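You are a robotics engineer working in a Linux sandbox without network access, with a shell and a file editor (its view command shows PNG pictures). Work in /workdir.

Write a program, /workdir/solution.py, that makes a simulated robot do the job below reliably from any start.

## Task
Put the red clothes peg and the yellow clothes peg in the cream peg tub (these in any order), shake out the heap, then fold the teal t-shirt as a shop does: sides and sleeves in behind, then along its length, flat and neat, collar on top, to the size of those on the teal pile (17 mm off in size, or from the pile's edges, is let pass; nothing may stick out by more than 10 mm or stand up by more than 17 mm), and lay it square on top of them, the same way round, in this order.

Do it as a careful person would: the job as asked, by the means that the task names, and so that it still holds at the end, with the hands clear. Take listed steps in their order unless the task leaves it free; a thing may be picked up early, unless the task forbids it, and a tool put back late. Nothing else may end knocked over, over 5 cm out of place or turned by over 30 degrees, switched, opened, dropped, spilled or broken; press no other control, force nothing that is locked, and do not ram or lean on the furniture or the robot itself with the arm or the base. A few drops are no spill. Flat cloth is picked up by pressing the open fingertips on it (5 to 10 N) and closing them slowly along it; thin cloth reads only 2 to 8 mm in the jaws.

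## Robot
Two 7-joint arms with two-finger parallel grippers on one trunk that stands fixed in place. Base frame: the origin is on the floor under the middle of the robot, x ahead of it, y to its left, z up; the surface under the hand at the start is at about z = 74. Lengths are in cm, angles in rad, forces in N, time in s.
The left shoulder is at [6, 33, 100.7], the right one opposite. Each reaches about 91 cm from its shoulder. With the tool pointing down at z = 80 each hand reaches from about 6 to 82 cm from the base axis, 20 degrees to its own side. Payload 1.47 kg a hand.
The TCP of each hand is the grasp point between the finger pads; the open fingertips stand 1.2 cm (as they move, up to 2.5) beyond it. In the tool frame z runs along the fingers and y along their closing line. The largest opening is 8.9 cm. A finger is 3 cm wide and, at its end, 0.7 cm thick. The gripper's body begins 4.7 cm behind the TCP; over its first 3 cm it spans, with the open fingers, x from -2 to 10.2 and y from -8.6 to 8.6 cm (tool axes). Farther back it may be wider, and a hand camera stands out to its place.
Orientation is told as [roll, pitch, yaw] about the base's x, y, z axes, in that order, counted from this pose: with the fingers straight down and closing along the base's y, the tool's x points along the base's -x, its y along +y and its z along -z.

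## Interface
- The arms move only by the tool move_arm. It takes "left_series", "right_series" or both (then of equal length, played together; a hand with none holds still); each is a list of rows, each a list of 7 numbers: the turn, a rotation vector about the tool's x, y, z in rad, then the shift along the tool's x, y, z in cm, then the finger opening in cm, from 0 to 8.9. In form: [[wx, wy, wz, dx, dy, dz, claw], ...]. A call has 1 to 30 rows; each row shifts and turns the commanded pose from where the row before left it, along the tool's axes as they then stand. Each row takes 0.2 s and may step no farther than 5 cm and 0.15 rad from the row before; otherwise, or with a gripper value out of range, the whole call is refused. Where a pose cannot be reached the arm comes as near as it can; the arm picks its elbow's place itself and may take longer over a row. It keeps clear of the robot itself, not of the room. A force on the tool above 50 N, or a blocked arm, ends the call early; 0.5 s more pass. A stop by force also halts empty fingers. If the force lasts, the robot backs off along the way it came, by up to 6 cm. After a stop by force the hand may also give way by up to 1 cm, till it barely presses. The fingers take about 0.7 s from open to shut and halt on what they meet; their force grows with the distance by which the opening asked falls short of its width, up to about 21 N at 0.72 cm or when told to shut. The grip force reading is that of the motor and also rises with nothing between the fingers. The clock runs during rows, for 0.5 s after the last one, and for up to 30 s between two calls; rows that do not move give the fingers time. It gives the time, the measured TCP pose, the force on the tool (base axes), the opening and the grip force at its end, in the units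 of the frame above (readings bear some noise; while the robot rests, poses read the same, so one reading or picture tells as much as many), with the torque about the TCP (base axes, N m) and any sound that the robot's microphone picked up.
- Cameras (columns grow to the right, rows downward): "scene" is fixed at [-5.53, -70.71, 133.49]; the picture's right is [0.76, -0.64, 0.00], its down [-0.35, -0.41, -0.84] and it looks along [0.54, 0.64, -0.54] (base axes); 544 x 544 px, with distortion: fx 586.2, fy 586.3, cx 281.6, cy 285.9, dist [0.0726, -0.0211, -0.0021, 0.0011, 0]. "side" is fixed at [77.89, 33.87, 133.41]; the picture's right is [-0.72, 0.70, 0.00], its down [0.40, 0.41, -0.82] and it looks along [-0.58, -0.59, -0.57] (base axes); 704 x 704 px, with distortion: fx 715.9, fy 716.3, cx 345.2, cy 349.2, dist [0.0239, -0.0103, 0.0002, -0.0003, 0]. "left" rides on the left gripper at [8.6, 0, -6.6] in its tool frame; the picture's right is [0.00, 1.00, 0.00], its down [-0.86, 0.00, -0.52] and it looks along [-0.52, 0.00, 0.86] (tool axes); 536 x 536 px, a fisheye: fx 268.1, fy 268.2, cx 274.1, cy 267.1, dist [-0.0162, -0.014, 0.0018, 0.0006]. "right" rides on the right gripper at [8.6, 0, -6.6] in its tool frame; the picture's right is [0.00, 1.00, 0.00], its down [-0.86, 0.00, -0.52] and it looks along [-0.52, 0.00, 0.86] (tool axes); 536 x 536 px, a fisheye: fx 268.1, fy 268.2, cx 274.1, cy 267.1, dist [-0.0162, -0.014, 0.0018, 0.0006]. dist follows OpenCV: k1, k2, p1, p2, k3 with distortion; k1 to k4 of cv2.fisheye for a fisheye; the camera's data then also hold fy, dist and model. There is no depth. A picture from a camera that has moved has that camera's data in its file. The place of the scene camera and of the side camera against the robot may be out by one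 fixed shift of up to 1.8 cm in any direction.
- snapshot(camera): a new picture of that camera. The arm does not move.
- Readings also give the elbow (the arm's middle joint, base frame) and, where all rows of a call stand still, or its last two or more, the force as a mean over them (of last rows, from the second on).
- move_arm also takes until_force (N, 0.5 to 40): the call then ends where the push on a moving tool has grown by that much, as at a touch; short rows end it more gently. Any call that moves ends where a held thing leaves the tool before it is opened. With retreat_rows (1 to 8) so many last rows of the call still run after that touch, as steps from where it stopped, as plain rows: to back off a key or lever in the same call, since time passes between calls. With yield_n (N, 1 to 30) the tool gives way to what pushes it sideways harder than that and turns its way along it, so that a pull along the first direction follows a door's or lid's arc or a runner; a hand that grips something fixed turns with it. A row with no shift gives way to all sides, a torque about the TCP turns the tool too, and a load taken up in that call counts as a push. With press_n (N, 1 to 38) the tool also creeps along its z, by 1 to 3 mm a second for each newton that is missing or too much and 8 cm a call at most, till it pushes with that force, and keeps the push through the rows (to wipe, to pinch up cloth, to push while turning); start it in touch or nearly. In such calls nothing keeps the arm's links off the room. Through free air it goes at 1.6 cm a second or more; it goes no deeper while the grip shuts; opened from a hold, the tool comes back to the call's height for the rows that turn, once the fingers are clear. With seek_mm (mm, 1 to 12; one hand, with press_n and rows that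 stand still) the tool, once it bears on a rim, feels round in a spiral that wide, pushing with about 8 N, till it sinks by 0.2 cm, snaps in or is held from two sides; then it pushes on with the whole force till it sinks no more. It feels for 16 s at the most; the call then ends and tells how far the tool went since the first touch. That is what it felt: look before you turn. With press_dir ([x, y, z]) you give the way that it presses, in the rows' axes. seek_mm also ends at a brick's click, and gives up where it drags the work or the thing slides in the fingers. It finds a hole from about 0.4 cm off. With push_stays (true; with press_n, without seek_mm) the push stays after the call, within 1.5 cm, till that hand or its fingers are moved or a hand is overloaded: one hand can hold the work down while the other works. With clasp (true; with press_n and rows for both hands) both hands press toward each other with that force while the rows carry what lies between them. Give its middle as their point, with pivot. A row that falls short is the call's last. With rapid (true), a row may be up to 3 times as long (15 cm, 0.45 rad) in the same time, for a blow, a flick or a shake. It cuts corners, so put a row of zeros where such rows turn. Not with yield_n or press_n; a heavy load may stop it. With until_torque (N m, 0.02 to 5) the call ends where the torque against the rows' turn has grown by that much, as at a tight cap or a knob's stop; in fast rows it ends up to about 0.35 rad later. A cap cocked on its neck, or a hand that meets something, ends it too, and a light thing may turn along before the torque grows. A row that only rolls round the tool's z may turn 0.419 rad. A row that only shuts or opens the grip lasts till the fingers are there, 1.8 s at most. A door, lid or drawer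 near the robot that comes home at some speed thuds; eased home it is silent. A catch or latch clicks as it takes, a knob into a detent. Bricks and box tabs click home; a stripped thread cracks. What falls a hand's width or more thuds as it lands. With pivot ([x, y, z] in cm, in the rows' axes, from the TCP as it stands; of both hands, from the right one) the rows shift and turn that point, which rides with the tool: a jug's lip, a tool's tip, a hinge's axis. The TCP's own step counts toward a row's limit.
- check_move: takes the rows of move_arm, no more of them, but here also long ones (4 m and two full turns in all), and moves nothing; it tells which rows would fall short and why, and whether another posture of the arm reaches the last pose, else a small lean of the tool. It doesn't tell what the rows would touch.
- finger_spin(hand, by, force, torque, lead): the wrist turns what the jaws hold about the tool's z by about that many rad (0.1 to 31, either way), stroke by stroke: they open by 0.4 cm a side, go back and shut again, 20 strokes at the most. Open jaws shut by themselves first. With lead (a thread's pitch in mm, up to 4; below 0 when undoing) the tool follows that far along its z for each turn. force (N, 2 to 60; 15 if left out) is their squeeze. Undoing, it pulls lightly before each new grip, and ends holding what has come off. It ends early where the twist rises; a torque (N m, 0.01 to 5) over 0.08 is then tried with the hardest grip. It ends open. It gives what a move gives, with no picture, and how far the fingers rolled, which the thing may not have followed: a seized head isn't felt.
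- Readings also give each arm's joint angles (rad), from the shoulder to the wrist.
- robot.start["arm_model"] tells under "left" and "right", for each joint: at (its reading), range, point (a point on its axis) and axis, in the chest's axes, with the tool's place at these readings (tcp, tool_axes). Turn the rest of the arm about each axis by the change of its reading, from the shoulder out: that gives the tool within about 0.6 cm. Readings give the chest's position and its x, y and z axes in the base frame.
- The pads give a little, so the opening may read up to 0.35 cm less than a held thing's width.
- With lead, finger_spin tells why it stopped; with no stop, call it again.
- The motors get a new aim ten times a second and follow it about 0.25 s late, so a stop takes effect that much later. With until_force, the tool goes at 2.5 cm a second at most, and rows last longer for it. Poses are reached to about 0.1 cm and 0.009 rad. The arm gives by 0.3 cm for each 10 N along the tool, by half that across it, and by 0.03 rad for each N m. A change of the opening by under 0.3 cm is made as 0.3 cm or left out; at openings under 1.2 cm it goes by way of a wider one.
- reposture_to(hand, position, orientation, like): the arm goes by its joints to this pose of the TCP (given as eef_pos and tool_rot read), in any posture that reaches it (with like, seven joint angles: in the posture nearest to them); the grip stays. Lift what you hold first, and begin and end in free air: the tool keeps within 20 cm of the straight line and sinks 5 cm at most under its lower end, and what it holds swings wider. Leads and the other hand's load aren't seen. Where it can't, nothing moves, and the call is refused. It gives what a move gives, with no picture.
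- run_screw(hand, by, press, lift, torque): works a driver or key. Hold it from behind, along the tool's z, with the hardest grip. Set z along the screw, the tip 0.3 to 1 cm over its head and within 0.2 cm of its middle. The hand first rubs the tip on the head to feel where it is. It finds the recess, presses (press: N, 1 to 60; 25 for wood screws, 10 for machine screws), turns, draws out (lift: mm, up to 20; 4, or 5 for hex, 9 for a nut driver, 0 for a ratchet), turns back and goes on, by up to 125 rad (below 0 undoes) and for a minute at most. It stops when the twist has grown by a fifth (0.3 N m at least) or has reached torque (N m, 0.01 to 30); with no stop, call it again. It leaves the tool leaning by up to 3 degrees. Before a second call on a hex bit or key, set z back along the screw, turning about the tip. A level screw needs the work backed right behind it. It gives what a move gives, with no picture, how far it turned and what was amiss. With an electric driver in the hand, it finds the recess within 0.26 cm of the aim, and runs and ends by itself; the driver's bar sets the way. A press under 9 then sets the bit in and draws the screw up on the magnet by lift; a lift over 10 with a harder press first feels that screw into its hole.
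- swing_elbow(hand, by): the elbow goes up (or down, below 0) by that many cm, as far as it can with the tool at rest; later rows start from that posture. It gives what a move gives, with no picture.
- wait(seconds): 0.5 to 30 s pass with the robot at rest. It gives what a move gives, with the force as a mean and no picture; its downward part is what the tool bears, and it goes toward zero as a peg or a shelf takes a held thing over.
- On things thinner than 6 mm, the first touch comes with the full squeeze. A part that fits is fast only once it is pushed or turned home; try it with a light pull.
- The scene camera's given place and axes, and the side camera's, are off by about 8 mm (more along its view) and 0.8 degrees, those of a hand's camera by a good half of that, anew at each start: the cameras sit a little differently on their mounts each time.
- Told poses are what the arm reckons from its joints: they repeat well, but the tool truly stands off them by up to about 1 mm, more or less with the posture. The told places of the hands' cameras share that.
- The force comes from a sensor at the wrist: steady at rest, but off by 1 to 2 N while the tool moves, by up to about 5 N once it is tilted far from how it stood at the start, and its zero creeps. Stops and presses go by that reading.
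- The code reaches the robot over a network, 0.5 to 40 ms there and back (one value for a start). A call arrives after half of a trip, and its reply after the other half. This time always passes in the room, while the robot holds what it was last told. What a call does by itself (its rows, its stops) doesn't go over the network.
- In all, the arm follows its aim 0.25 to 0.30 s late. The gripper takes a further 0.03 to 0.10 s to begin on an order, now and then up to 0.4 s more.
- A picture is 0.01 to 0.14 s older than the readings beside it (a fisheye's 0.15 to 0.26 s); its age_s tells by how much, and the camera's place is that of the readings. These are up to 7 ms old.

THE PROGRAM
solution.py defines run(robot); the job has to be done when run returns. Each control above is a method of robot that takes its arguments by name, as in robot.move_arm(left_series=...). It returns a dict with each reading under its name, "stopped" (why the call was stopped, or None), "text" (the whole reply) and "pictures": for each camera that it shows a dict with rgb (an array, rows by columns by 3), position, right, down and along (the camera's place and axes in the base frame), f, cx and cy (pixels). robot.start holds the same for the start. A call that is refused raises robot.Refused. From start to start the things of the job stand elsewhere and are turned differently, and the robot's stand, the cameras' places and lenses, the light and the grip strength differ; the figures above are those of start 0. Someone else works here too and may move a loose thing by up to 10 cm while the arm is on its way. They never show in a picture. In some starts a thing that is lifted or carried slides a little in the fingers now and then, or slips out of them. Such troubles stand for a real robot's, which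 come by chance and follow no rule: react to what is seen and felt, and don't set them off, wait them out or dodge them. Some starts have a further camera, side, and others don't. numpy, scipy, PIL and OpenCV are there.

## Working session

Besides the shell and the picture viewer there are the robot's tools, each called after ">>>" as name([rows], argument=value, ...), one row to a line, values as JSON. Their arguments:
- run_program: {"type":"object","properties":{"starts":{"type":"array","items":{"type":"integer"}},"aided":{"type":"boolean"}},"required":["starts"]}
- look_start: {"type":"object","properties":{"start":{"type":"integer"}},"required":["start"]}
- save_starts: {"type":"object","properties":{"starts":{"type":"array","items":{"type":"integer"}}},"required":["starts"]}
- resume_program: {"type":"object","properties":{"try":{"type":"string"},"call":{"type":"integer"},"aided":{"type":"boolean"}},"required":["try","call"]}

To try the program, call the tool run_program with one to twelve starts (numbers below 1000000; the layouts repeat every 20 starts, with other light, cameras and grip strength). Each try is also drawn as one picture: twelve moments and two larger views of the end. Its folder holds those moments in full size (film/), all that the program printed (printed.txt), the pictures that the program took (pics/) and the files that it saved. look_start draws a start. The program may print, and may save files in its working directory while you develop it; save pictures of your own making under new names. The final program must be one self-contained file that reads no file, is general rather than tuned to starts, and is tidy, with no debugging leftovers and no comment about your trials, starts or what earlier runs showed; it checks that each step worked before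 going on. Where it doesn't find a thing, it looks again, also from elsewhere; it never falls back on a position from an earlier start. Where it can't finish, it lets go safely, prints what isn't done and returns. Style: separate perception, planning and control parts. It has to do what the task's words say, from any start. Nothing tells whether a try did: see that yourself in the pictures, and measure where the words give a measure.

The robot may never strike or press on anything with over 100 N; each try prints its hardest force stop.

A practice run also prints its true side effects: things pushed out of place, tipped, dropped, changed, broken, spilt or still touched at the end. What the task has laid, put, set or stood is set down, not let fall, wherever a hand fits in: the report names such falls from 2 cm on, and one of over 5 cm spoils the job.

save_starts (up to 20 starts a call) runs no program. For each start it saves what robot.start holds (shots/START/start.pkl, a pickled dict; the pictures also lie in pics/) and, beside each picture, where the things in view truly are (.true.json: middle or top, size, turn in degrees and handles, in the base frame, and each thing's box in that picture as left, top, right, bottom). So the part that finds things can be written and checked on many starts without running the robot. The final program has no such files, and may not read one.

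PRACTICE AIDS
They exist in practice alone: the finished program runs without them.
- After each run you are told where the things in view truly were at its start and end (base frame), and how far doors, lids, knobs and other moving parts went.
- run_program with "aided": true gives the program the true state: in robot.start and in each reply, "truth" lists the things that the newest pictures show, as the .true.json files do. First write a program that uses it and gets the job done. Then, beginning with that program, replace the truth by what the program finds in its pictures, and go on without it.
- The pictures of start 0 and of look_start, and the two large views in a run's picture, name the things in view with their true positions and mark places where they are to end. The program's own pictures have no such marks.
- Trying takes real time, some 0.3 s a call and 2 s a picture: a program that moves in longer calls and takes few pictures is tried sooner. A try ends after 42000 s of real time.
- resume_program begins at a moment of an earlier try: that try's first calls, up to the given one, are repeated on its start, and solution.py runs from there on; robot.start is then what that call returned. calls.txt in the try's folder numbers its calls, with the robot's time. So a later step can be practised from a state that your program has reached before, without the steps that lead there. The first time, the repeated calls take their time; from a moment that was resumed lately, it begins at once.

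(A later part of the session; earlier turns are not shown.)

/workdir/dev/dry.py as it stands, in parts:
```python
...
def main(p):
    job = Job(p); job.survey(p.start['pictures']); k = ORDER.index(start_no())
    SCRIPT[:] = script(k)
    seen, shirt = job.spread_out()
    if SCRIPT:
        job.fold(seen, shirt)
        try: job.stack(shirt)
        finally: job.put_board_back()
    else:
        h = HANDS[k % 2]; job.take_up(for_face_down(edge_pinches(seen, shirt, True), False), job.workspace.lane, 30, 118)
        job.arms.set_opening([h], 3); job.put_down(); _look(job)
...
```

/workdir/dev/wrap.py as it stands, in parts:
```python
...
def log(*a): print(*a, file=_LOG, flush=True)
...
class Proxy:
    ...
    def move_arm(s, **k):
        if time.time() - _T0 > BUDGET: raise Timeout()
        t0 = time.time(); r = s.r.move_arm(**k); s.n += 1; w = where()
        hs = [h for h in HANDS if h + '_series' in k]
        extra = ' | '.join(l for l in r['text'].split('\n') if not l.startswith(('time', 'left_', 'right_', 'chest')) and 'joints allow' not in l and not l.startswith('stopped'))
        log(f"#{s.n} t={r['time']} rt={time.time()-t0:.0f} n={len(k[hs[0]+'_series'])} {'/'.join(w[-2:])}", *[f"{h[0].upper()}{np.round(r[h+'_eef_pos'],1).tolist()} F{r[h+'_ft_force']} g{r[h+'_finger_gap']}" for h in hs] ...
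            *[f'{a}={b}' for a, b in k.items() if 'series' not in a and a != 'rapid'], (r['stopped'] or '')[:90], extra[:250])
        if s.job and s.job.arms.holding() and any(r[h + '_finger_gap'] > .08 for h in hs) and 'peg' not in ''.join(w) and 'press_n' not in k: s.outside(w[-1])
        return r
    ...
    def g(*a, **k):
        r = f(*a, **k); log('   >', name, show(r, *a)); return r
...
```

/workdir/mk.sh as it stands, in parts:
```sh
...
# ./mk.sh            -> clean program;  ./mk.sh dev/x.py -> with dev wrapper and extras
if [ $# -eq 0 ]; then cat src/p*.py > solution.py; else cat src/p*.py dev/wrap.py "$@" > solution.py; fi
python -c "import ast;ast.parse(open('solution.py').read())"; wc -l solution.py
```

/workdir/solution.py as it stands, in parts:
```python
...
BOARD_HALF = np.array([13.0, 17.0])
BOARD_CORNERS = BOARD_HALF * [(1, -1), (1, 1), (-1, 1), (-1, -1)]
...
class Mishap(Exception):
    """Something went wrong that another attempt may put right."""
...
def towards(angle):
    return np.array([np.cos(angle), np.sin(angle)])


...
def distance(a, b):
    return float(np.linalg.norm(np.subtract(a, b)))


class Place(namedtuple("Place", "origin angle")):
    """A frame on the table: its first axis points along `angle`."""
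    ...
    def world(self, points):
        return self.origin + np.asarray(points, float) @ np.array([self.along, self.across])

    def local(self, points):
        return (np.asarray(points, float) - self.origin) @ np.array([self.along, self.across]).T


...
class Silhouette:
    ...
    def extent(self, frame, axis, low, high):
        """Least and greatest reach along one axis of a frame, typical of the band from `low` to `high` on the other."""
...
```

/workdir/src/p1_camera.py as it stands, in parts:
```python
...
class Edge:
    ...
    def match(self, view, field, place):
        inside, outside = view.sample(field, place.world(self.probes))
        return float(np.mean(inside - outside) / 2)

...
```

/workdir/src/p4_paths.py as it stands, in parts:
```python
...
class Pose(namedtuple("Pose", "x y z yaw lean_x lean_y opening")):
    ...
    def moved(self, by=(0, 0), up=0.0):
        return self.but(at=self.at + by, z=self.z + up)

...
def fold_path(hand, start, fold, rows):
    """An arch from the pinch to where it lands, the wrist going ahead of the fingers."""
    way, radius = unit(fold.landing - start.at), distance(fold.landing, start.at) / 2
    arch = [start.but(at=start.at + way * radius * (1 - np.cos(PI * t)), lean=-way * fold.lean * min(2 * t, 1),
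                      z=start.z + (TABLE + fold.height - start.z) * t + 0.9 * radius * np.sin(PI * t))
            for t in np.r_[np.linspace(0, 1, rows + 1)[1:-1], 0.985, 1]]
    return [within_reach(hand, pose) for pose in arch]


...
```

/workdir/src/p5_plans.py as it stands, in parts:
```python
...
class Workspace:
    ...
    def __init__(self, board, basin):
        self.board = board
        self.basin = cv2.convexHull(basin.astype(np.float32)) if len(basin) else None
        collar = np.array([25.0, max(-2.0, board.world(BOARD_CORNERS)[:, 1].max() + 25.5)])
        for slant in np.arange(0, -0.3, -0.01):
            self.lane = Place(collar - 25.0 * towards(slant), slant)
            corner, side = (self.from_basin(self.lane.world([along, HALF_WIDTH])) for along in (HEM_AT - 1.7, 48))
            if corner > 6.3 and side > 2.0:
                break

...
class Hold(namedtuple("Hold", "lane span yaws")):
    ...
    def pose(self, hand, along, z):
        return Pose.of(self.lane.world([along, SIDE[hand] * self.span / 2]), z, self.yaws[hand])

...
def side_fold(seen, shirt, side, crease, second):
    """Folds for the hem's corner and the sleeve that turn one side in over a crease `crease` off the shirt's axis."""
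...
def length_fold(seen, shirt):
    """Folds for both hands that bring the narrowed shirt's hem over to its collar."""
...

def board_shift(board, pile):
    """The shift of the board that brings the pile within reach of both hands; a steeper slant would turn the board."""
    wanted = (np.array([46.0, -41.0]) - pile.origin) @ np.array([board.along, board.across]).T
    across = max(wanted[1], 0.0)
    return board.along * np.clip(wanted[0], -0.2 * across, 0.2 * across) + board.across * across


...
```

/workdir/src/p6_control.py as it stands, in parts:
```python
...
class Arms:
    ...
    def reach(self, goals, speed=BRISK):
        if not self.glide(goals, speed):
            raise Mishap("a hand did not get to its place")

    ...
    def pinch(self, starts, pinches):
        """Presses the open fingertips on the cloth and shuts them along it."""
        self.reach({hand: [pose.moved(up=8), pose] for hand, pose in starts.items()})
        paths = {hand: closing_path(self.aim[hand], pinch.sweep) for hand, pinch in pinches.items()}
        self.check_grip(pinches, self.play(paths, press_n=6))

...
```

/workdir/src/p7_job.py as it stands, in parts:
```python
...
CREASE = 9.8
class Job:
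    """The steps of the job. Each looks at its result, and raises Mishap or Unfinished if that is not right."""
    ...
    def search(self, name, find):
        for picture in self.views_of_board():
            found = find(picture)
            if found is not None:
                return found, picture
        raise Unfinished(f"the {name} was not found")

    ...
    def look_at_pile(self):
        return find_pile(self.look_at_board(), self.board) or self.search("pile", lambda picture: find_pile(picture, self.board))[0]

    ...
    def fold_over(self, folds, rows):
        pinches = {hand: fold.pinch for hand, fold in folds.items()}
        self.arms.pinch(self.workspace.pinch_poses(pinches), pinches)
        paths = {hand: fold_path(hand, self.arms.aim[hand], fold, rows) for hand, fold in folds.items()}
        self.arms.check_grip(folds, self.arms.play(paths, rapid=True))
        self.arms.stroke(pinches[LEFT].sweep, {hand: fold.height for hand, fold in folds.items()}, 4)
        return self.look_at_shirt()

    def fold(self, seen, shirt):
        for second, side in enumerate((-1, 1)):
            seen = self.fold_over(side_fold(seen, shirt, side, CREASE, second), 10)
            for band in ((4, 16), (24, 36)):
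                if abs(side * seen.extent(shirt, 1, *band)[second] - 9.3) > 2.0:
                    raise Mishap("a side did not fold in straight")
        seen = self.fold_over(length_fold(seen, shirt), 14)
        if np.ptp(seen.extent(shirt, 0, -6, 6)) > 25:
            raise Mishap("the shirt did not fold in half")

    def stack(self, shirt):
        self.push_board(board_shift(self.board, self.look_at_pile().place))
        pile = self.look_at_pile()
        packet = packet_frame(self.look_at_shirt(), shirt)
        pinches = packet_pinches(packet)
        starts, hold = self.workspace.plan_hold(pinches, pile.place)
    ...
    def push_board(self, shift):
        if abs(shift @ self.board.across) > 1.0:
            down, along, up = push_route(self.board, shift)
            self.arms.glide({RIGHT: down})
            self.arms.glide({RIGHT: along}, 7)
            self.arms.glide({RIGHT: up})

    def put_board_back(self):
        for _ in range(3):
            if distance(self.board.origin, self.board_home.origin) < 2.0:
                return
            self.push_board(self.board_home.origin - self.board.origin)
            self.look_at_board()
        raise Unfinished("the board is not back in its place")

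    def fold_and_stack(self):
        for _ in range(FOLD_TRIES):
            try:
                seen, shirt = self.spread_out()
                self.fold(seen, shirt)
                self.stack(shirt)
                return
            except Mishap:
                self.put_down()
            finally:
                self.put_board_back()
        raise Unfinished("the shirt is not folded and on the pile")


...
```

```bash
cd /workdir && for n in 18 13 15 6; do echo == $n; grep -n "out of reach\|stopped\|Mishap (\|Error\|Unfinished\|lane" runs/014_start$n/log.txt | cut -c1-380; done; tail -n 45 runs/014_start18/log.txt | cut -c1-260 | head -32
```

```text
== 18
36:   > plan_edge_hold ('hem', 'lane', (array([25., -2.]), np.float64(-0.22)), [array([ 55.88, -23.53]), array([62.17,  4.16])])
48:   > plan_edge_hold ('shoulders', 'lane', (array([25., -2.]), np.float64(-0.22)), [array([ 27.16, -14.28]), array([32.19,  8.17])])
108:#85 t=167.3 rt=25 n=3 put_board_back/push_board R[45.4, -37.8, 86.8] F[0.0, 0.2, -0.2] g8.84 stopped in row 3 (right hand): the held thing left the tool; the commanded pose is now the 
129:    raise Unfinished("the board is not back in its place")
130:<run_path>.Unfinished: the board is not back in its place
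== 13
22:   > plan_edge_hold ('turn', 'lane', (array([25., -2.]), np.float64(-0.14)), [array([61.52,  7.16]), array([ 57.53, -20.95])])
43:   > plan_edge_hold ('shoulders', 'lane', (array([25., -2.]), np.float64(-0.16)), [array([ 27.93, -14.08]), array([31.59,  8.62])])
55:#42 t=70.9 rt=8 n=8 fold/fold_over L[67.9, 7.0, 83.1] F[-0.2, -0.1, -0.6] g3.04 R[39.4, 14.6, 86.6] F[0.2, -0.1, 0.0] g3.04  right hand out of reach, approached as far as the arm can: row 6 (row 6: the arm would meet the other arm; short by 4.8 cm and 0.017 rad)
56:   !! Mishap ('a hand did not get to its place',) ['fold', 'fold_over']
== 15
22:   > plan_edge_hold ('shoulders', 'lane', (array([25., -2.]), np.float64(0.0)), [array([ 29.65, -13.45]), array([29.65,  9.55])])
== 6
22:   > plan_edge_hold ('shoulders', 'lane', (array([25., -2.]), np.float64(0.0)), [array([ 29.65, -13.45]), array([29.65,  9.55])])
#70 t=134.0 rt=6 n=8 look_at_pile/look_at_board L[42.0, 17.9, 111.9] F[0.3, 0.0, 0.2] g8.79 R[43.9, -57.5, 105.3] F[0.2, 0.0, -0.2] g8.73  
#71 snap right look_at_pile/look_at_board {'own_corners': [[55.3, -10.4, 74.2], [49.6, -11.4, 74.2], [44.4, -1.8, 74.1], [54.1, -16.3, 74.3]], 'neck': [39.3, -9.4, 74.4], 'lies_open': 0.18, 'top_z': 83.7}
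   > find_board Place(origin=array([ 46.26, -34.25]), angle=np.float64(0.02998190750870103))
   > find_pile Pile(place=Place(origin=array([ 45.85, -40.54]), angle=0.03446883925029993), length=np.float64(22.098934382258964), width=np.float64(18.754363242095565))
#72 t=136.9 rt=7 n=6 _fake_look/look_at_shirt L[45.0, 6.5, 112.0] F[0.1, 0.3, 0.3] g8.79 R[45.0, -19.7, 112.0] F[-0.1, -0.2, -0.3] g8.73  
#73 snap left _fake_look/look_at_shirt 
#74 snap right _fake_look/look_at_shirt {'own_corners': [[55.3, -10.4, 74.2], [49.6, -11.4, 74.2], [44.4, -1.8, 74.1], [54.1, -16.3, 74.3]], 'neck': [39.3, -9.4, 74.4], 'lies_open': 0.18, 'top_z': 83.7}
   > packet_frame (Place(origin=array([44.58,  3.07]), angle=2.8485430813050856), 'len', array([-0.44, 21.09]), array([-0.41, 21.17]), 'w', array([-9.  ,  9.56]), array([-8.97,  9.59]))
#75 t=140.6 rt=9 n=11 stack L[46.3, 9.5, 86.0] F[0.0, 0.2, 0.2] g5.08 R[42.2, -3.2, 86.0] F[0.2, -0.3, 0.1] g5.13  
#76 t=142.5 rt=5 n=7 stack L[44.1, 10.2, 86.0] F[0.2, 0.1, 0.3] g0.0 R[40.1, -2.5, 86.0] F[0.2, -0.2, 0.1] g0.0  
#77 t=144.7 rt=8 n=8 stack L[34.4, 13.1, 114.0] F[0.4, 0.1, 0.2] g0.0 R[30.6, 0.4, 113.9] F[0.4, 0.0, -0.3] g0.0  
#78 t=149.6 rt=17 n=22 stack L[57.5, -32.3, 103.7] F[0.0, 0.0, -0.3] g0.0 R[57.9, -46.9, 104.2] F[0.3, 0.2, 0.4] g0.0  
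#79 t=153.2 rt=14 n=15 stack L[35.2, -33.9, 82.7] F[0.3, 0.2, 0.2] g0.0 R[35.6, -47.8, 82.7] F[0.2, 0.0, 0.1] g0.0  
#80 t=155.8 rt=9 n=6 stack L[34.6, -34.1, 92.8] F[0.3, 0.0, 0.2] g4.99 R[35.3, -47.7, 92.9] F[0.0, -0.2, -0.1] g4.96  
#81 t=158.9 rt=9 n=9 look_at_pile/look_at_board L[42.0, 17.9, 111.9] F[0.0, 0.0, 0.0] g8.87 R[43.6, -34.2, 105.3] F[0.2, -0.2, -0.2] g8.84  
#82 snap right look_at_pile/look_at_board {'own_corners': [[55.3, -10.4, 74.2], [49.6, -11.4, 74.2], [44.4, -1.8, 74.1], [54.1, -16.3, 74.3]], 'neck': [39.3, -9.4, 74.4], 'lies_open': 0.18, 'top_z': 83.7}
   > find_board Place(origin=array([ 46.3 , -34.35]), angle=np.float64(0.02777628895253199))
   > find_pile Pile(place=Place(origin=array([ 45.98, -40.8 ]), angle=0.04164181103867293), length=np.float64(22.33062234144872), width=np.float64(18.477726417841904))
#83 t=161.8 rt=27 n=10 put_board_back/push_board R[46.2, -13.8, 76.0] F[2.1, 0.1, 11.0] g8.99  
#84 t=166.1 rt=234 n=19 put_board_back/push_board R[45.7, -38.8, 75.5] F[0.2, 7.7, 12.4] g8.87  
#85 t=167.3 rt=25 n=3 put_board_back/push_board R[45.4, -37.8, 86.8] F[0.0, 0.2, -0.2] g8.84 stopped in row 3 (right hand): the held thing left the tool; the commanded pose is now the 
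#86 t=170.4 rt=8 n=9 put_board_back/look_at_board L[41.9, 18.0, 111.9] F[0.2, 0.0, 0.4] g8.87 R[43.8, -34.2, 105.4] F[0.1, -0.1, -0.1] g8.84  
#87 snap right put_board_back/look_at_board {'own_corners': [[55.7, -22.7, 74.2], [48.9, -28.3, 74.2], [40.1, -25.9, 74.1], [52.9, -40.9, 74.1]], 'neck': [38.2, -32.8, 74.2], 'lies_open': 0.24, 'top_z': 81.2}
   > find_board Place(origin=array([ 42.53, -57.78]), angle=np.float64(-0.11263116172229723))
#88 t=172.2 rt=3 n=4 put_board_back/look_at_board L[42.0, 18.0, 111.9] F[0.0, 0.1, 0.2] g8.87 R[39.9, -57.9, 105.5] F[0.1, -0.1, 0.0] g8.84  
#89 snap right put_board_back/look_at_board {'own_corners': [[55.7, -22.7, 74.2], [48.9, -28.3, 74.2], [40.1, -25.9, 74.1], [52.9, -40.9, 74.1]], 'neck': [38.2, -32.8, 74.2], 'lies_open': 0.24, 'top_z': 81.2}
   > find_board Place(origin=array([ 42.59, -58.16]), angle=np.float64(-0.10977002765274549))
#90 t=175.3 rt=7 n=11 put_board_back/push_board R[40.3, -78.6, 75.5] F[0.1, -0.1, 0.0] g8.84  
#91 t=176.8 rt=15 n=5 put_board_back/push_board R[44.3, -75.8, 75.5] F[-1.2, -1.5, 0.2] g8.87  
#92 t=178.1 rt=9 n=3 put_board_back/push_board R[44.2, -77.6, 91.5] F[-0.1, 0.0, 0.2] g8.84  
#93 t=180.5 rt=4 n=9 put_board_back/look_at_board L[42.0, 18.0, 112.0] F[0.0, 0.2, 0.2] g8.87 R[40.1, -58.1, 105.3] F[0.0, 0.0, 0.1] g8.84  
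#94 snap right put_board_back/look_at_board {'own_corners': [[55.7, -22.7, 74.2], [48.9, -28.2, 74.2], [39.9, -25.4, 74.1], [53.2, -39.4, 74.1]], 'neck': [37.8, -32.4, 74.2], 'lies_open': 0.24, 'top_z': 81.1}
```

```bash
cd /workdir && python - <<'E'
def sub(f,a,b,n=1):
    s=open(f).read(); assert s.count(a)>=1,(f,a); open(f,'w').write(s.replace(a,b))
P4,P5,P6,P7='src/p4_paths.py','src/p5_plans.py','src/p6_control.py','src/p7_job.py'
sub(P5,'''        collar = np.array([25.0, max(-2.0, board.world(BOARD_CORNERS)[:, 1].max() + 25.5)])
        for slant in np.arange(0, -0.3, -0.01):
            self.lane = Place(collar - 25.0 * towards(slant), slant)
''','''        rightmost = board.world(BOARD_CORNERS)[:, 1].max() + 25.5
        for slant in np.arange(0, -0.3, -0.01):
            self.lane = Place(np.array([25.0, max(-2.0 + 12 * slant, rightmost)]) - 25.0 * towards(slant), slant)
''')
sub(P4,"min(2 * t, 1)","min(3 * t, 1)")
sub(P6,"self.reach({hand: [pose.moved(up=8), pose] for hand, pose in starts.items()})","self.reach({hand: [pose.moved(7 * pinches[hand].sweep, 8), pose.moved(up=3), pose] for hand, pose in starts.items()})")
sub(P5,'''def board_shift(board, pile):
    """The shift of the board that brings the pile within reach of both hands; a steeper slant would turn the board."""
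    wanted = (np.array([46.0, -41.0]) - pile.origin) @ np.array([board.along, board.across]).T
    across = max(wanted[1], 0.0)
''','''def board_shift(board, pile, packet):
    """The shift of the board that brings the pile within reach of both hands; a steeper slant would turn the board."""
    wanted = (np.array([46.0, -41.0]) - pile.origin) @ np.array([board.along, board.across]).T
    room = board.local(packet.points)[:, 1].min() - BOARD_HALF[1] - 1.5
    across = max(min(wanted[1], room), 0.0)
''')
sub(P7,'''            raise Mishap("the shirt did not fold in half")

    def stack(self, shirt):
        self.push_board(board_shift(self.board, self.look_at_pile().place))
''','''            raise Mishap("the shirt did not fold in half")
        return seen

    def stack(self, seen, shirt):
        pile = self.look_at_pile()
        self.push_board(board_shift(self.board, pile.place, seen))
''')
sub(P7,'''                self.fold(seen, shirt)
                self.stack(shirt)
''','''                self.stack(self.fold(seen, shirt), shirt)
''')
sub(P7,'''            if distance(self.board.origin, self.board_home.origin) < 2.0:
                return
''','''            along, across = self.board.local(self.board_home.origin)
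            if abs(across) < 1.5 and abs(along) < 4.0:
                return
''')
sub('dev/dry.py','''        job.fold(seen, shirt)
        try: job.stack(shirt)''','''        seen = job.fold(seen, shirt)
        try: job.stack(seen, shirt)''')
sub('dev/wrap.py',"""        extra = ' | '""","""        if 'fold_over' in w and 'press_n' in k: log('   elbows', r['left_elbow'], r['right_elbow'])
        extra = ' | '""")
E
cat > dev/b1.py <<'E'

ORDER = [0, 1, 2, 6, 15, 17, 3, 8, 10, 13, 16, 18]
def variant(n):
    global SHOULDER_GRIP
    SHOULDER_GRIP = [10.8, 12.5, 14.0][ORDER.index(n) % 3]; log('SHOULDER_GRIP', SHOULDER_GRIP)
def _fold(self, seen, shirt):
    for second, side in enumerate((-1, 1)):
        seen = self.fold_over(side_fold(seen, shirt, side, CREASE, second), 10)
        log('   > side', [seen.extent(shirt, 1, *band) for band in ((2, 8), (10, 20), (24, 30), (32, 38))])
    seen = self.fold_over(length_fold(seen, shirt), 14)
    log('   > length', seen.extent(shirt, 0, -6, 6))
    return seen
Job.fold = _fold
BUDGET = 9000
E
./mk.sh dev/b1.py
cat src/p*.py dev/wrap.py dev/dry.py > /tmp/sol_dry.py; cp solution.py /tmp/keep.py; cp /tmp/sol_dry.py solution.py; python dev/mock.py 18 13; cp /tmp/keep.py solution.py; for n in 18 13; do tail -n 2 /tmp/mock_start$n/log.txt | cut -c1-200; done
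```

```text
1307 solution.py
   > find_pile Pile(place=Place(origin=array([ 39.79, -55.3 ]), angle=-0.1265919963319948), length=np.float64(22.59320316875919), width=np.float64(18.71089026106815))
END 4
   > find_pile Pile(place=Place(origin=array([ 39.79, -55.3 ]), angle=-0.1265919963319948), length=np.float64(22.59320316875919), width=np.float64(18.71089026106815))
END 3
```

>>> run_program(starts=[0,1,2,6,15,17,3,8,10,13,16,18], aided=true)

```text
start 0: the program ran to its end; ended at 328 s after 196 calls; force stops 0; side effects: shop shirt is still touched; picture: runs/015_start0/film.png
truly, at the start (base frame, cm): red clothes peg middle [39.1, -31.4, 75.6], turned -86.0 degrees; peg tub top [50.6, -34.5, 75.2], turned -90.0 degrees; yellow clothes peg middle [39.1, -36.9, 75.6], turned -86.0 degrees; teal t-shirt middle [44.9, 0.3, 77.0], its own corners (two of the hem, then the upper outer ends) [[37.8, -0.5, 74.2], [43.3, 0.1, 74.1], [48.5, -9.9, 74.1], [38.9, 7.8, 74.1]], the middle of its top edge [53.5, -2.4, 74.4], 20% lying open; folded teal t-shirt middle [43.1, -52.6, 77.9], turned -89.0 degrees; folded teal t-shirt middle [44.1, -52.2, 75.8], turned -92.0 degrees; plywood shirt board middle [43.6, -45.9, 74.4], turned -90.0 degrees; cream peg tub middle [50.6, -34.5, 76.8], turned -90.0 degrees
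truly, at the end (base frame, cm): red clothes peg middle [51.5, -32.7, 76.0], turned -91.0 degrees; peg tub top [50.8, -34.5, 75.2], turned -91.0 degrees; yellow clothes peg middle [51.1, -36.0, 76.0], turned -90.0 degrees; teal t-shirt middle [41.2, -3.9, 99.4], its own corners (two of the hem, then the upper outer ends) [[40.8, 7.7, 84.0], [41.0, 14.2, 114.2], [37.4, -4.3, 83.9], [39.3, -20.7, 97.9]], the middle of its top edge [41.0, -15.8, 107.1], 19% lying open; cream peg tub middle [50.8, -34.5, 76.8], turned -91.0 degrees
dev timeout

start 1: the program ran to its end; ended at 333 s after 239 calls; force stops 0; side effects: none; picture: runs/015_start1/film.png
truly, at the start (base frame, cm): red clothes peg middle [38.3, -33.5, 75.6], turned -95.0 degrees; peg tub top [49.2, -38.2, 75.2], turned -99.0 degrees; yellow clothes peg middle [35.1, -39.7, 75.6], turned -104.0 degrees; teal t-shirt middle [44.9, 0.3, 77.0], its own corners (two of the hem, then the upper outer ends) [[37.8, -0.5, 74.2], [43.3, 0.1, 74.1], [48.5, -9.9, 74.1], [38.9, 7.8, 74.1]], the middle of its top edge [53.5, -2.4, 74.4], 20% lying open; folded teal t-shirt middle [39.1, -55.1, 77.9], turned -97.0 degrees; folded teal t-shirt middle [40.1, -55.4, 75.8], turned -100.0 degrees; plywood shirt board middle [40.6, -48.5, 74.4], turned -99.0 degrees; cream peg tub middle [49.2, -38.2, 76.8], turned -99.0 degrees
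truly, at the end (base frame, cm): red clothes peg middle [49.6, -37.1, 76.0], turned -98.0 degrees; peg tub top [49.3, -38.8, 75.2], turned -98.0 degrees; yellow clothes peg middle [49.1, -40.5, 76.0], turned -99.0 degrees; teal t-shirt middle [37.4, -55.5, 80.3], its own corners (two of the hem, then the upper outer ends) [[46.4, -51.2, 79.2], [46.7, -62.7, 79.6], [41.0, -60.3, 80.5], [40.2, -50.9, 80.4]], the middle of its top edge [48.7, -58.2, 79.1], 29% lying open; cream peg tub middle [49.3, -38.8, 76.8], turned -98.0 degrees; plywood shirt board middle [40.7, -49.1, 74.4], turned -98.0 degrees; folded teal t-shirt middle [39.2, -55.6, 77.9], turned -97.0 degrees; folded teal t-shirt middle [40.2, -56.0, 75.8], turned -100.0 degrees; pink washing tub middle [60.5, 33.7, 77.5], turned 17.0 degrees

start 2: the program ran to its end; ended at 327 s after 202 calls; force stops 0; side effects: shop shirt is still touched; picture: runs/015_start2/film.png
truly, at the start (base frame, cm): red clothes peg middle [36.0, -35.6, 75.6], turned -85.0 degrees; peg tub top [47.5, -38.5, 75.2], turned -89.0 degrees; yellow clothes peg middle [36.1, -41.1, 75.6], turned -85.0 degrees; teal t-shirt middle [44.9, -4.7, 77.0], its own corners (two of the hem, then the upper outer ends) [[37.8, -5.5, 74.2], [43.3, -4.9, 74.1], [48.5, -14.9, 74.1], [38.9, 2.8, 74.1]], the middle of its top edge [53.5, -7.4, 74.4], 20% lying open; folded teal t-shirt middle [40.2, -56.8, 77.9], turned -88.0 degrees; folded teal t-shirt middle [41.2, -56.3, 75.8], turned -91.0 degrees; plywood shirt board middle [40.6, -50.1, 74.4], turned -89.0 degrees; cream peg tub middle [47.5, -38.5, 76.8], turned -89.0 degrees
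truly, at the end (base frame, cm): red clothes peg middle [47.8, -37.0, 76.0], turned -90.0 degrees; peg tub top [47.6, -38.5, 75.2], turned -89.0 degrees; yellow clothes peg middle [47.5, -40.2, 76.0], turned -89.0 degrees; teal t-shirt middle [39.0, -5.0, 74.8], its own corners (two of the hem, then the upper outer ends) [[25.8, -27.7, 74.9], [49.7, -9.9, 75.6], [29.7, 20.2, 74.8], [57.2, -17.7, 74.4]], the middle of its top edge [48.8, 6.6, 74.5], 56% lying open; cream peg tub middle [47.6, -38.5, 76.8], turned -89.0 degrees; plywood shirt board middle [40.6, -50.1, 74.4], turned -89.0 degrees; folded teal t-shirt middle [41.2, -56.3, 75.8], turned -91.0 degrees; folded teal t-shirt middle [40.2, -56.8, 77.9], turned -88.0 degrees; pink washing tub middle [67.0, 27.5, 77.5], turned -1.0 degrees
dev timeout

start 6: the program ran to its end; ended at 335 s after 212 calls; force stops 1, the hardest at 65 N; side effects: shop shirt is still touched; picture: runs/015_start6/film.png
truly, at the start (base frame, cm): red clothes peg middle [40.2, -32.0, 75.6], turned -91.0 degrees; peg tub top [51.4, -36.0, 75.2], turned -95.0 degrees; yellow clothes peg middle [39.7, -37.4, 75.6], turned -91.0 degrees; teal t-shirt middle [49.9, 0.3, 77.0], its own corners (two of the hem, then the upper outer ends) [[42.8, -0.5, 74.2], [48.3, 0.1, 74.1], [53.5, -9.9, 74.1], [43.9, 7.8, 74.1]], the middle of its top edge [58.5, -2.4, 74.4], 20% lying open; folded teal t-shirt middle [42.2, -53.4, 77.9], turned -94.0 degrees; folded teal t-shirt middle [43.2, -53.5, 75.8], turned -97.0 degrees; plywood shirt board middle [43.3, -46.8, 74.4], turned -95.0 degrees; cream peg tub middle [51.4, -36.0, 76.8], turned -95.0 degrees
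truly, at the end (base frame, cm): red clothes peg middle [51.7, -34.2, 76.0], turned -96.0 degrees; peg tub top [51.4, -36.0, 75.2], turned -95.0 degrees; yellow clothes peg middle [51.3, -37.5, 76.0], turned -96.0 degrees; teal t-shirt middle [45.6, -11.5, 75.1], its own corners (two of the hem, then the upper outer ends) [[64.0, 1.9, 75.1], [32.7, 2.2, 74.1], [27.9, -20.6, 74.1], [65.6, -16.1, 74.4]], the middle of its top edge [41.9, -10.4, 74.1], 55% lying open; pink washing tub middle [77.7, 35.5, 77.5], turned 7.0 degrees; cream peg tub middle [51.4, -36.0, 76.8], turned -95.0 degrees
dev timeout

start 15: the program ran to its end; ended at 256 s after 183 calls; force stops 0; side effects: none; picture: runs/015_start15/film.png
truly, at the start (base frame, cm): red clothes peg middle [34.7, -35.4, 75.6], turned -76.0 degrees; peg tub top [46.6, -36.5, 75.2], turned -80.0 degrees; yellow clothes peg middle [35.7, -40.9, 75.6], turned -76.0 degrees; teal t-shirt middle [44.9, 0.3, 77.0], its own corners (two of the hem, then the upper outer ends) [[37.8, -0.5, 74.2], [43.3, 0.1, 74.1], [48.5, -9.9, 74.1], [38.9, 7.8, 74.1]], the middle of its top edge [53.5, -2.4, 74.4], 20% lying open; folded teal t-shirt middle [42.2, -55.6, 77.9], turned -79.0 degrees; folded teal t-shirt middle [43.3, -54.4, 75.8], turned -82.0 degrees; plywood shirt board middle [41.6, -49.0, 74.4], turned -80.0 degrees; cream peg tub middle [46.6, -36.5, 76.8], turned -80.0 degrees
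truly, at the end (base frame, cm): red clothes peg middle [46.3, -34.9, 76.0], turned -80.0 degrees; peg tub top [46.6, -36.7, 75.2], turned -81.0 degrees; yellow clothes peg middle [47.0, -38.1, 76.0], turned -78.0 degrees; teal t-shirt middle [40.2, -55.7, 80.4], its own corners (two of the hem, then the upper outer ends) [[48.9, -46.9, 79.4], [51.5, -60.4, 79.6], [43.1, -58.9, 79.4], [39.4, -49.5, 80.5]], the middle of its top edge [51.5, -54.5, 79.2], 28% lying open; cream peg tub middle [46.6, -36.7, 76.8], turned -81.0 degrees; plywood shirt board middle [41.6, -49.3, 74.4], turned -81.0 degrees; folded teal t-shirt middle [42.2, -55.9, 77.9], turned -79.0 degrees; folded teal t-shirt middle [43.3, -54.7, 75.8], turned -82.0 degrees

start 17: the program ran to its end; ended at 220 s after 165 calls; force stops 0; side effects: none; picture: runs/015_start17/film.png
truly, at the start (base frame, cm): red clothes peg middle [34.6, -39.5, 75.6], turned -82.0 degrees; peg tub top [46.3, -41.7, 75.2], turned -86.0 degrees; yellow clothes peg middle [35.0, -45.0, 75.6], turned -82.0 degrees; teal t-shirt middle [44.9, -4.7, 77.0], its own corners (two of the hem, then the upper outer ends) [[37.8, -5.5, 74.2], [43.3, -4.9, 74.1], [48.5, -14.9, 74.1], [38.9, 2.8, 74.1]], the middle of its top edge [53.5, -7.4, 74.4], 20% lying open; cream peg tub middle [46.3, -41.7, 76.8], turned -86.0 degrees; plywood shirt board middle [40.0, -53.7, 74.4], turned -86.0 degrees; folded teal t-shirt middle [40.0, -60.4, 77.9], turned -85.0 degrees; folded teal t-shirt middle [41.2, -59.6, 75.8], turned -88.0 degrees; pink washing tub middle [59.0, 32.3, 77.5], turned -3.0 degrees
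truly, at the end (base frame, cm): red clothes peg middle [46.5, -40.3, 76.0], turned -88.0 degrees; peg tub top [46.3, -42.3, 75.2], turned -87.0 degrees; yellow clothes peg middle [46.5, -43.8, 76.0], turned -84.0 degrees; teal t-shirt middle [38.0, -60.8, 80.2], its own corners (two of the hem, then the upper outer ends) [[47.5, -50.9, 79.5], [49.1, -69.7, 80.1], [41.1, -63.6, 79.4], [37.5, -60.5, 80.5]], the middle of its top edge [49.1, -60.8, 79.2], 30% lying open; cream peg tub middle [46.3, -42.3, 76.8], turned -87.0 degrees; plywood shirt board middle [39.9, -54.2, 74.4], turned -87.0 degrees; folded teal t-shirt middle [39.8, -60.9, 77.9], turned -86.0 degrees; folded teal t-shirt middle [41.0, -60.2, 75.8], turned -88.0 degrees; pink washing tub middle [59.0, 32.3, 77.5], turned -3.0 degrees

start 3: the program ran to its end; ended at 339 s after 202 calls; force stops 0; side effects: shop shirt is still touched; picture: runs/015_start3/film.png
truly, at the start (base frame, cm): red clothes peg middle [44.7, -38.7, 75.6], turned 154.0 degrees; peg tub top [55.5, -43.3, 75.2], turned -91.0 degrees; yellow clothes peg middle [44.0, -45.5, 75.6], turned -87.0 degrees; teal t-shirt middle [48.1, -7.3, 77.0], its own corners (two of the hem, then the upper outer ends) [[55.2, -6.5, 74.2], [49.7, -7.1, 74.1], [44.5, 2.9, 74.1], [54.1, -14.8, 74.1]], the middle of its top edge [39.5, -4.6, 74.4], 20% lying open; folded teal t-shirt middle [47.6, -61.3, 77.9], turned -90.0 degrees; folded teal t-shirt middle [48.6, -61.0, 75.8], turned -93.0 degrees; plywood shirt board middle [48.3, -54.6, 74.4], turned -91.0 degrees; cream peg tub middle [55.5, -43.3, 76.8], turned -91.0 degrees
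truly, at the end (base frame, cm): red clothes peg middle [55.4, -41.3, 76.0], turned 89.0 degrees; peg tub top [55.5, -43.2, 75.2], turned -91.0 degrees; yellow clothes peg middle [55.6, -44.5, 76.0], turned -92.0 degrees; teal t-shirt middle [41.6, -4.7, 74.7], its own corners (two of the hem, then the upper outer ends) [[21.1, 8.2, 70.6], [42.3, 15.5, 74.9], [51.4, -6.1, 74.1], [28.0, -22.0, 74.2]], the middle of its top edge [49.9, -20.3, 74.3], 69% lying open; cream peg tub middle [55.5, -43.2, 76.8], turned -91.0 degrees; plywood shirt board middle [48.3, -54.6, 74.4], turned -91.0 degrees; pink washing tub middle [59.5, 29.5, 77.5], turned 14.0 degrees; folded teal t-shirt middle [48.6, -61.0, 75.8], turned -93.0 degrees; folded teal t-shirt middle [47.6, -61.3, 77.9], turned -90.0 degrees
dev timeout

start 8: the program ran to its end; ended at 239 s after 175 calls; force stops 0; side effects: none; picture: runs/015_start8/film.png
truly, at the start (base frame, cm): red clothes peg middle [37.8, -29.9, 75.6], turned 140.0 degrees; peg tub top [48.6, -34.7, 75.2], turned -88.0 degrees; yellow clothes peg middle [37.3, -37.6, 75.6], turned -84.0 degrees; teal t-shirt middle [43.1, -2.2, 77.0], its own corners (two of the hem, then the upper outer ends) [[50.2, -1.5, 74.2], [44.7, -2.1, 74.1], [39.5, 7.9, 74.1], [49.1, -9.8, 74.1]], the middle of its top edge [34.5, 0.4, 74.4], 20% lying open; folded teal t-shirt middle [41.9, -53.1, 77.9], turned -86.0 degrees; folded teal t-shirt middle [43.1, -52.5, 75.8], turned -89.0 degrees; plywood shirt board middle [42.1, -46.4, 74.4], turned -88.0 degrees; cream peg tub middle [48.6, -34.7, 76.8], turned -88.0 degrees
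truly, at the end (base frame, cm): red clothes peg middle [48.3, -33.2, 76.0], turned 93.0 degrees; peg tub top [48.5, -35.0, 75.2], turned -88.0 degrees; yellow clothes peg middle [48.6, -36.7, 76.0], turned -89.0 degrees; teal t-shirt middle [40.5, -52.9, 80.2], its own corners (two of the hem, then the upper outer ends) [[48.7, -44.5, 79.4], [51.1, -59.2, 79.7], [44.4, -52.3, 79.4], [43.8, -52.4, 80.8]], the middle of its top edge [52.0, -52.5, 79.1], 32% lying open; cream peg tub middle [48.5, -35.0, 76.8], turned -88.0 degrees; plywood shirt board middle [42.0, -46.9, 74.4], turned -88.0 degrees; folded teal t-shirt middle [41.7, -53.5, 77.9], turned -87.0 degrees; folded teal t-shirt middle [42.9, -52.9, 75.8], turned -89.0 degrees

start 10: the program ran to its end; ended at 342 s after 218 calls; force stops 0; side effects: shop shirt is still touched; picture: runs/015_start10/film.png
truly, at the start (base frame, cm): red clothes peg middle [32.8, -31.8, 75.6], turned 84.0 degrees; peg tub top [48.8, -34.7, 75.2], turned -89.0 degrees; yellow clothes peg middle [34.9, -36.7, 75.6], turned 117.0 degrees; teal t-shirt middle [43.1, -2.3, 77.0], its own corners (two of the hem, then the upper outer ends) [[50.2, -1.5, 74.2], [44.7, -2.1, 74.1], [39.5, 7.9, 74.1], [49.1, -9.8, 74.1]], the middle of its top edge [34.5, 0.4, 74.4], 20% lying open; folded teal t-shirt middle [41.5, -53.0, 77.9], turned -88.0 degrees; folded teal t-shirt middle [42.5, -52.5, 75.8], turned -91.0 degrees; plywood shirt board middle [41.9, -46.3, 74.4], turned -89.0 degrees; cream peg tub middle [48.8, -34.7, 76.8], turned -89.0 degrees
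truly, at the end (base frame, cm): red clothes peg middle [48.6, -32.9, 76.0], turned 91.0 degrees; peg tub top [48.8, -34.7, 75.2], turned -89.0 degrees; yellow clothes peg middle [48.8, -36.2, 76.0], turned 94.0 degrees; teal t-shirt middle [38.9, -2.4, 74.9], its own corners (two of the hem, then the upper outer ends) [[32.3, 19.6, 76.1], [42.5, 4.4, 76.5], [24.5, -23.8, 75.0], [59.5, 8.2, 74.1]], the middle of its top edge [47.6, -15.5, 74.2], 65% lying open; pink washing tub middle [55.5, 33.7, 77.5], turned 19.0 degrees; cream peg tub middle [48.8, -34.7, 76.8], turned -89.0 degrees
dev timeout

start 13: the program ran to its end; ended at 247 s after 175 calls; force stops 0; side effects: none; picture: runs/015_start13/film.png
truly, at the start (base frame, cm): red clothes peg middle [37.2, -38.1, 75.6], turned -92.0 degrees; peg tub top [48.3, -42.3, 75.2], turned -96.0 degrees; yellow clothes peg middle [37.6, -42.8, 75.6], turned 75.0 degrees; teal t-shirt middle [43.1, -7.2, 77.0], its own corners (two of the hem, then the upper outer ends) [[50.2, -6.5, 74.2], [44.7, -7.1, 74.1], [39.5, 2.9, 74.1], [49.1, -14.8, 74.1]], the middle of its top edge [34.5, -4.6, 74.4], 20% lying open; folded teal t-shirt middle [38.9, -59.6, 77.9], turned -95.0 degrees; folded teal t-shirt middle [39.9, -59.8, 75.8], turned -97.0 degrees; plywood shirt board middle [40.1, -53.0, 74.4], turned -96.0 degrees; cream peg tub middle [48.3, -42.3, 76.8], turned -96.0 degrees; pink washing tub middle [63.4, 26.5, 77.5], turned -8.0 degrees
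truly, at the end (base frame, cm): red clothes peg middle [48.6, -41.2, 76.0], turned -96.0 degrees; peg tub top [48.2, -42.8, 75.2], turned -96.0 degrees; yellow clothes peg middle [48.2, -44.5, 76.0], turned 86.0 degrees; teal t-shirt middle [37.4, -59.5, 80.5], its own corners (two of the hem, then the upper outer ends) [[46.3, -56.6, 80.3], [45.7, -67.4, 80.7], [35.6, -66.4, 80.5], [37.2, -51.8, 80.5]], the middle of its top edge [49.1, -59.6, 79.1], 31% lying open; cream peg tub middle [48.2, -42.8, 76.8], turned -96.0 degrees; plywood shirt board middle [40.2, -53.6, 74.4], turned -95.0 degrees; folded teal t-shirt middle [39.0, -60.2, 77.9], turned -94.0 degrees; folded teal t-shirt middle [40.0, -60.3, 75.8], turned -97.0 degrees; pink washing tub middle [63.4, 26.5, 77.5], turned -8.0 degrees

start 16: the program ran to its end; ended at 235 s after 175 calls; force stops 0; side effects: none; picture: runs/015_start16/film.png
truly, at the start (base frame, cm): red clothes peg middle [37.5, -32.1, 75.6], turned -85.0 degrees; peg tub top [49.1, -34.9, 75.2], turned -89.0 degrees; yellow clothes peg middle [37.6, -37.6, 75.6], turned -85.0 degrees; teal t-shirt middle [43.1, -2.3, 77.0], its own corners (two of the hem, then the upper outer ends) [[50.2, -1.5, 74.2], [44.7, -2.1, 74.1], [39.5, 7.9, 74.1], [49.1, -9.8, 74.1]], the middle of its top edge [34.5, 0.4, 74.4], 20% lying open; folded teal t-shirt middle [41.8, -53.2, 77.9], turned -88.0 degrees; folded teal t-shirt middle [42.8, -52.7, 75.8], turned -91.0 degrees; plywood shirt board middle [42.2, -46.5, 74.4], turned -89.0 degrees; cream peg tub middle [49.1, -34.9, 76.8], turned -89.0 degrees
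truly, at the end (base frame, cm): red clothes peg middle [49.4, -33.3, 76.0], turned -90.0 degrees; peg tub top [49.0, -35.1, 75.2], turned -89.0 degrees; yellow clothes peg middle [49.1, -36.5, 76.0], turned -88.0 degrees; teal t-shirt middle [39.9, -53.0, 80.5], its own corners (two of the hem, then the upper outer ends) [[49.2, -48.8, 80.0], [49.1, -60.4, 79.3], [41.6, -60.2, 80.5], [37.9, -47.7, 80.0]], the middle of its top edge [51.7, -53.2, 79.1], 29% lying open; cream peg tub middle [49.0, -35.1, 76.8], turned -89.0 degrees; plywood shirt board middle [42.2, -46.7, 74.4], turned -90.0 degrees; folded teal t-shirt middle [41.7, -53.3, 77.9], turned -88.0 degrees; folded teal t-shirt middle [42.7, -52.9, 75.8], turned -91.0 degrees

start 18: the program ran to its end; ended at 307 s after 184 calls; force stops 0; side effects: shop shirt is still touched; picture: runs/015_start18/film.png
truly, at the start (base frame, cm): red clothes peg middle [41.1, -43.3, 75.6], turned -83.0 degrees; peg tub top [52.7, -45.8, 75.2], turned -87.0 degrees; yellow clothes peg middle [41.3, -48.8, 75.6], turned -83.0 degrees; teal t-shirt middle [48.1, -12.3, 77.0], its own corners (two of the hem, then the upper outer ends) [[55.2, -11.5, 74.2], [49.7, -12.1, 74.1], [44.5, -2.1, 74.1], [54.1, -19.8, 74.1]], the middle of its top edge [39.5, -9.6, 74.4], 20% lying open; folded teal t-shirt middle [46.0, -64.2, 77.9], turned -86.0 degrees; plywood shirt board middle [46.2, -57.6, 74.4], turned -87.0 degrees; folded teal t-shirt middle [47.2, -63.6, 75.8], turned -89.0 degrees; cream peg tub middle [52.7, -45.8, 76.8], turned -87.0 degrees
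truly, at the end (base frame, cm): red clothes peg middle [53.0, -43.9, 76.0], turned -85.0 degrees; peg tub top [52.7, -45.8, 75.2], turned -87.0 degrees; yellow clothes peg middle [52.9, -47.2, 76.0], turned -86.0 degrees; teal t-shirt middle [44.0, -8.0, 75.3], its own corners (two of the hem, then the upper outer ends) [[29.3, -18.9, 77.8], [30.7, 8.6, 77.7], [42.3, -8.1, 74.8], [58.0, -15.2, 77.5]], the middle of its top edge [44.8, -14.6, 74.2], 48% lying open; cream peg tub middle [52.7, -45.8, 76.8], turned -87.0 degrees; pink washing tub middle [68.0, 22.6, 77.5], turned -2.0 degrees; plywood shirt board middle [46.2, -57.6, 74.4], turned -87.0 degrees
dev timeout
```

```bash
cd /workdir
cat > dev/story.py <<'E'
import sys,re
for d in sys.argv[1:]:
    out=[]
    for l in open(d+'/log.txt'):
        if l.startswith('SHOULDER') or l.startswith('VAR'): out.append(l.strip())
        m=re.match(r'#(\d+) snap right (\S*look_at_shirt)',l)
        if m: out.append('['+m[1]+']')
        if '> fit' in l: out.append(l.split("('")[1][0]+('-' if 'None' in l else l.split(', ')[1].strip(')\n').replace('0.','.')))
        if '> lying' in l and 'None' not in l: out.append('UP' if 'np.True_' in l else 'dn')
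        if '> plan_edge_hold' in l: out.append(l.split('(')[1].split(',')[0].strip("'").upper())
        if '> end_pinches' in l: out.append('ENDS'+('*' if 'True' in l else ''))
        m=re.search(r'shake_out L\[([^\]]*)\] F(\S+ \S+ \S+) g(\S+) R\[([^\]]*)\] F(\S+ \S+ \S+) g(\S+) until',l)
        if m:
            a,b=[[float(v) for v in m[k].split(',')] for k in (1,4)]; out.append(f'span{((a[0]-b[0])**2+(a[1]-b[1])**2)**.5:.0f}/g{m[3]},{m[6]}')
        if '!! Mishap' in l: out.append('!!'+l.split("'")[1][:22]+'@'+l.strip().split("'")[-2])
        if '> side' in l: out.append('side')
        if '> length' in l: out.append('len')
        if l.startswith(('END','TIMEOUT','Traceback')): out.append(l.strip())
    print(d.split('/')[-1],' '.join(out),'\n')
E
python dev/story.py runs/015_start{0,1,2,6,15,17,3,8,10,13,16,18}
```

```text
015_start0 SHOULDER_GRIP 10.8 [49] H- T- ENDS span42/g0.59,0.45 [65] H.9 T- UP TURN [77] H.89 [89] H.85 T.87 UP TURN !!the grip was lost or t@lay_down [103] H- T- ENDS span46/g0.28,0.38 [119] H- T- ENDS* span41/g0.24,0.45 !!the grip was lost or t@shake_out [135] H- T- ENDS span37/g0.28,0.38 [151] H- T- ENDS* span41/g0.32,0.38 [167] H- T- ENDS* span34/g0.38,0.24 [183] H- T- ENDS !!a hand did not get to @take_up [189] H- T- ENDS TIMEOUT END 9083 

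015_start1 SHOULDER_GRIP 12.5 [49] H- T- ENDS span42/g0.45,0.51 [65] H.91 T- UP TURN [77] H.91 [89] H.93 T.91 UP TURN !!the grip was lost or t@take_up [101] H.8 T- dn TURN !!the grip was lost or t@lay_down [115] H.78 T- dn TURN !!the grip was lost or t@lay_down [129] H.77 T- dn HEM [141] H.87 T- dn TURN [153] H.86 [165] H.84 T.9 dn SHOULDERS [177] H.93 T.92 dn [187] side [197] side [207] len [220] END 8542 

015_start2 SHOULDER_GRIP 14.0 [49] H- T- ENDS span43/g0.36,0.53 [65] H.91 T- dn HEM [77] H.93 T.89 dn SHOULDERS [89] H.92 T.86 dn [99] side !!the grip was lost or t@fold_over [107] H- T- ENDS span46/g0.28,0.2 [123] H- T- ENDS* span33/g0.36,0.31 [139] H- T- ENDS* span31/g0.56,0.31 [155] H- T- ENDS span46/g0.31,0.39 [171] H- T- ENDS* !!a hand did not get to @take_up [177] H- T- ENDS span46/g0.53,0.36 [193] H- T- ENDS* !!a hand did not get to @take_up [199] H- T- ENDS TIMEOUT END 9124 

015_start6 SHOULDER_GRIP 10.8 [49] H- T- ENDS span42/g0.64,0.36 [65] H.9 T- UP TURN [77] H.92 [89] H.93 T.9 UP TURN !!the grip was lost or t@lay_down [103] H- T- ENDS span46/g0.16,0.44 [119] H- T- ENDS* span39/g0.36,0.36 [135] H- T- ENDS* !!the grip was lost or t@take_up [143] H- T- ENDS span46/g0.48,0.44 [159] H- T- ENDS* span38/g0.4,0.28 [175] H- T- ENDS* span37/g0.44,0.32 [191] H.84 T- UP TURN [203] H.7 !!a hand did not get to @take_up [209] H.84 T- UP HEM TIMEOUT END 9012 

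015_start15 SHOULDER_GRIP 12.5 [49] H- T- ENDS span43/g0.61,0.4 [65] H.88 T- UP TURN !!the grip was lost or t@lay_down [79] H.8 T- dn HEM [91] H.94 T.91 UP HEM !!a hand did not get to @take_up [97] H.93 T.88 UP HEM [109] H.91 T.89 dn SHOULDERS [121] H.92 T.89 dn [131] side [141] side [151] len [164] END 5713 

015_start17 SHOULDER_GRIP 14.0 [49] H- T- ENDS span43/g0.44,0.4 [65] H.91 T- UP TURN !!the grip was lost or t@lay_down [79] H.8 T- UP HEM [91] H.94 T.94 dn SHOULDERS [103] H.95 T.93 dn [113] side [123] side [133] len [146] END 4864 

015_start3 SHOULDER_GRIP 10.8 [49] H- T- ENDS span42/g0.36,0.6 [65] H.92 T- UP TURN !!the grip was lost or t@lay_down [79] H.76 T- dn HEM [91] H.78 T- dn HEM !!the grip was lost or t@take_up [99] H.78 T- dn HEM !!the grip was lost or t@take_up [107] H- T- ENDS span46/g0.32,0.4 [123] H- T- ENDS* span38/g0.36,0.36 [139] H- T- ENDS* span30/g0.36,0.24 [155] H.81 T- UP HEM [167] H- T- ENDS span46/g0.36,0.52 [183] H- T- ENDS* span39/g0.36,0.28 [199] H- T- ENDS* TIMEOUT END 9154 

015_start8 SHOULDER_GRIP 12.5 [49] H- T- ENDS span43/g0.44,0.68 [65] H.89 T- dn HEM [77] H.9 T.89 UP TURN [89] H.85 [101] H.86 T.82 dn SHOULDERS [113] H.94 T.88 dn [123] side [133] side [143] len [156] END 5317 

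015_start10 SHOULDER_GRIP 14.0 [49] H- T- ENDS span44/g0.43,0.32 [65] H.93 T- dn HEM [77] H.89 T.89 UP TURN [89] H.87 [101] H.86 T.85 dn SHOULDERS [113] H.93 T.91 dn [123] side [133] side !!the grip was lost or t@fold_over [143] H- T- ENDS span30/g0.0,0.32 !!the grip was lost or t@shake_out [163] H- T- ENDS span39/g0.43,0.2 [179] H- T- ENDS* span31/g0.0,0.48 !!the grip was lost or t@shake_out [199] H- T- ENDS span46/g0.24,0.53 [215] H- T- ENDS* TIMEOUT END 9203 

015_start13 SHOULDER_GRIP 10.8 [49] H- T- ENDS span43/g0.44,0.68 [65] H.89 T- dn HEM [77] H.84 T.88 UP TURN [89] H.87 [101] H.89 T.88 dn SHOULDERS [113] H.83 T.83 dn [123] side [133] side [143] len [156] END 5575 

015_start16 SHOULDER_GRIP 12.5 [49] H- T- ENDS span43/g0.44,0.36 [65] H.93 T- dn HEM [77] H.94 T.91 UP TURN [89] H.89 [101] H.88 T.87 dn SHOULDERS [113] H.94 T.9 dn [123] side [133] side [143] len [156] END 5343 

015_start18 SHOULDER_GRIP 14.0 [49] H- T- ENDS !!the grip was lost or t@shake_out [63] H- T- ENDS span46/g0.41,0.43 [79] H- T- ENDS* !!the grip was lost or t@shake_out [93] H- T- ENDS span46/g0.35,0.49 [109] H- T- ENDS* !!the grip was lost or t@shake_out [123] H- T- ENDS !!the grip was lost or t@shake_out [137] H- T- ENDS span46/g0.49,0.43 [153] H.83 T- dn HEM [165] H- T.86 UP SHOULDERS [177] H.93 T.93 UP TURN !!the grip was lost or t@take_up TIMEOUT END 9049 
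```

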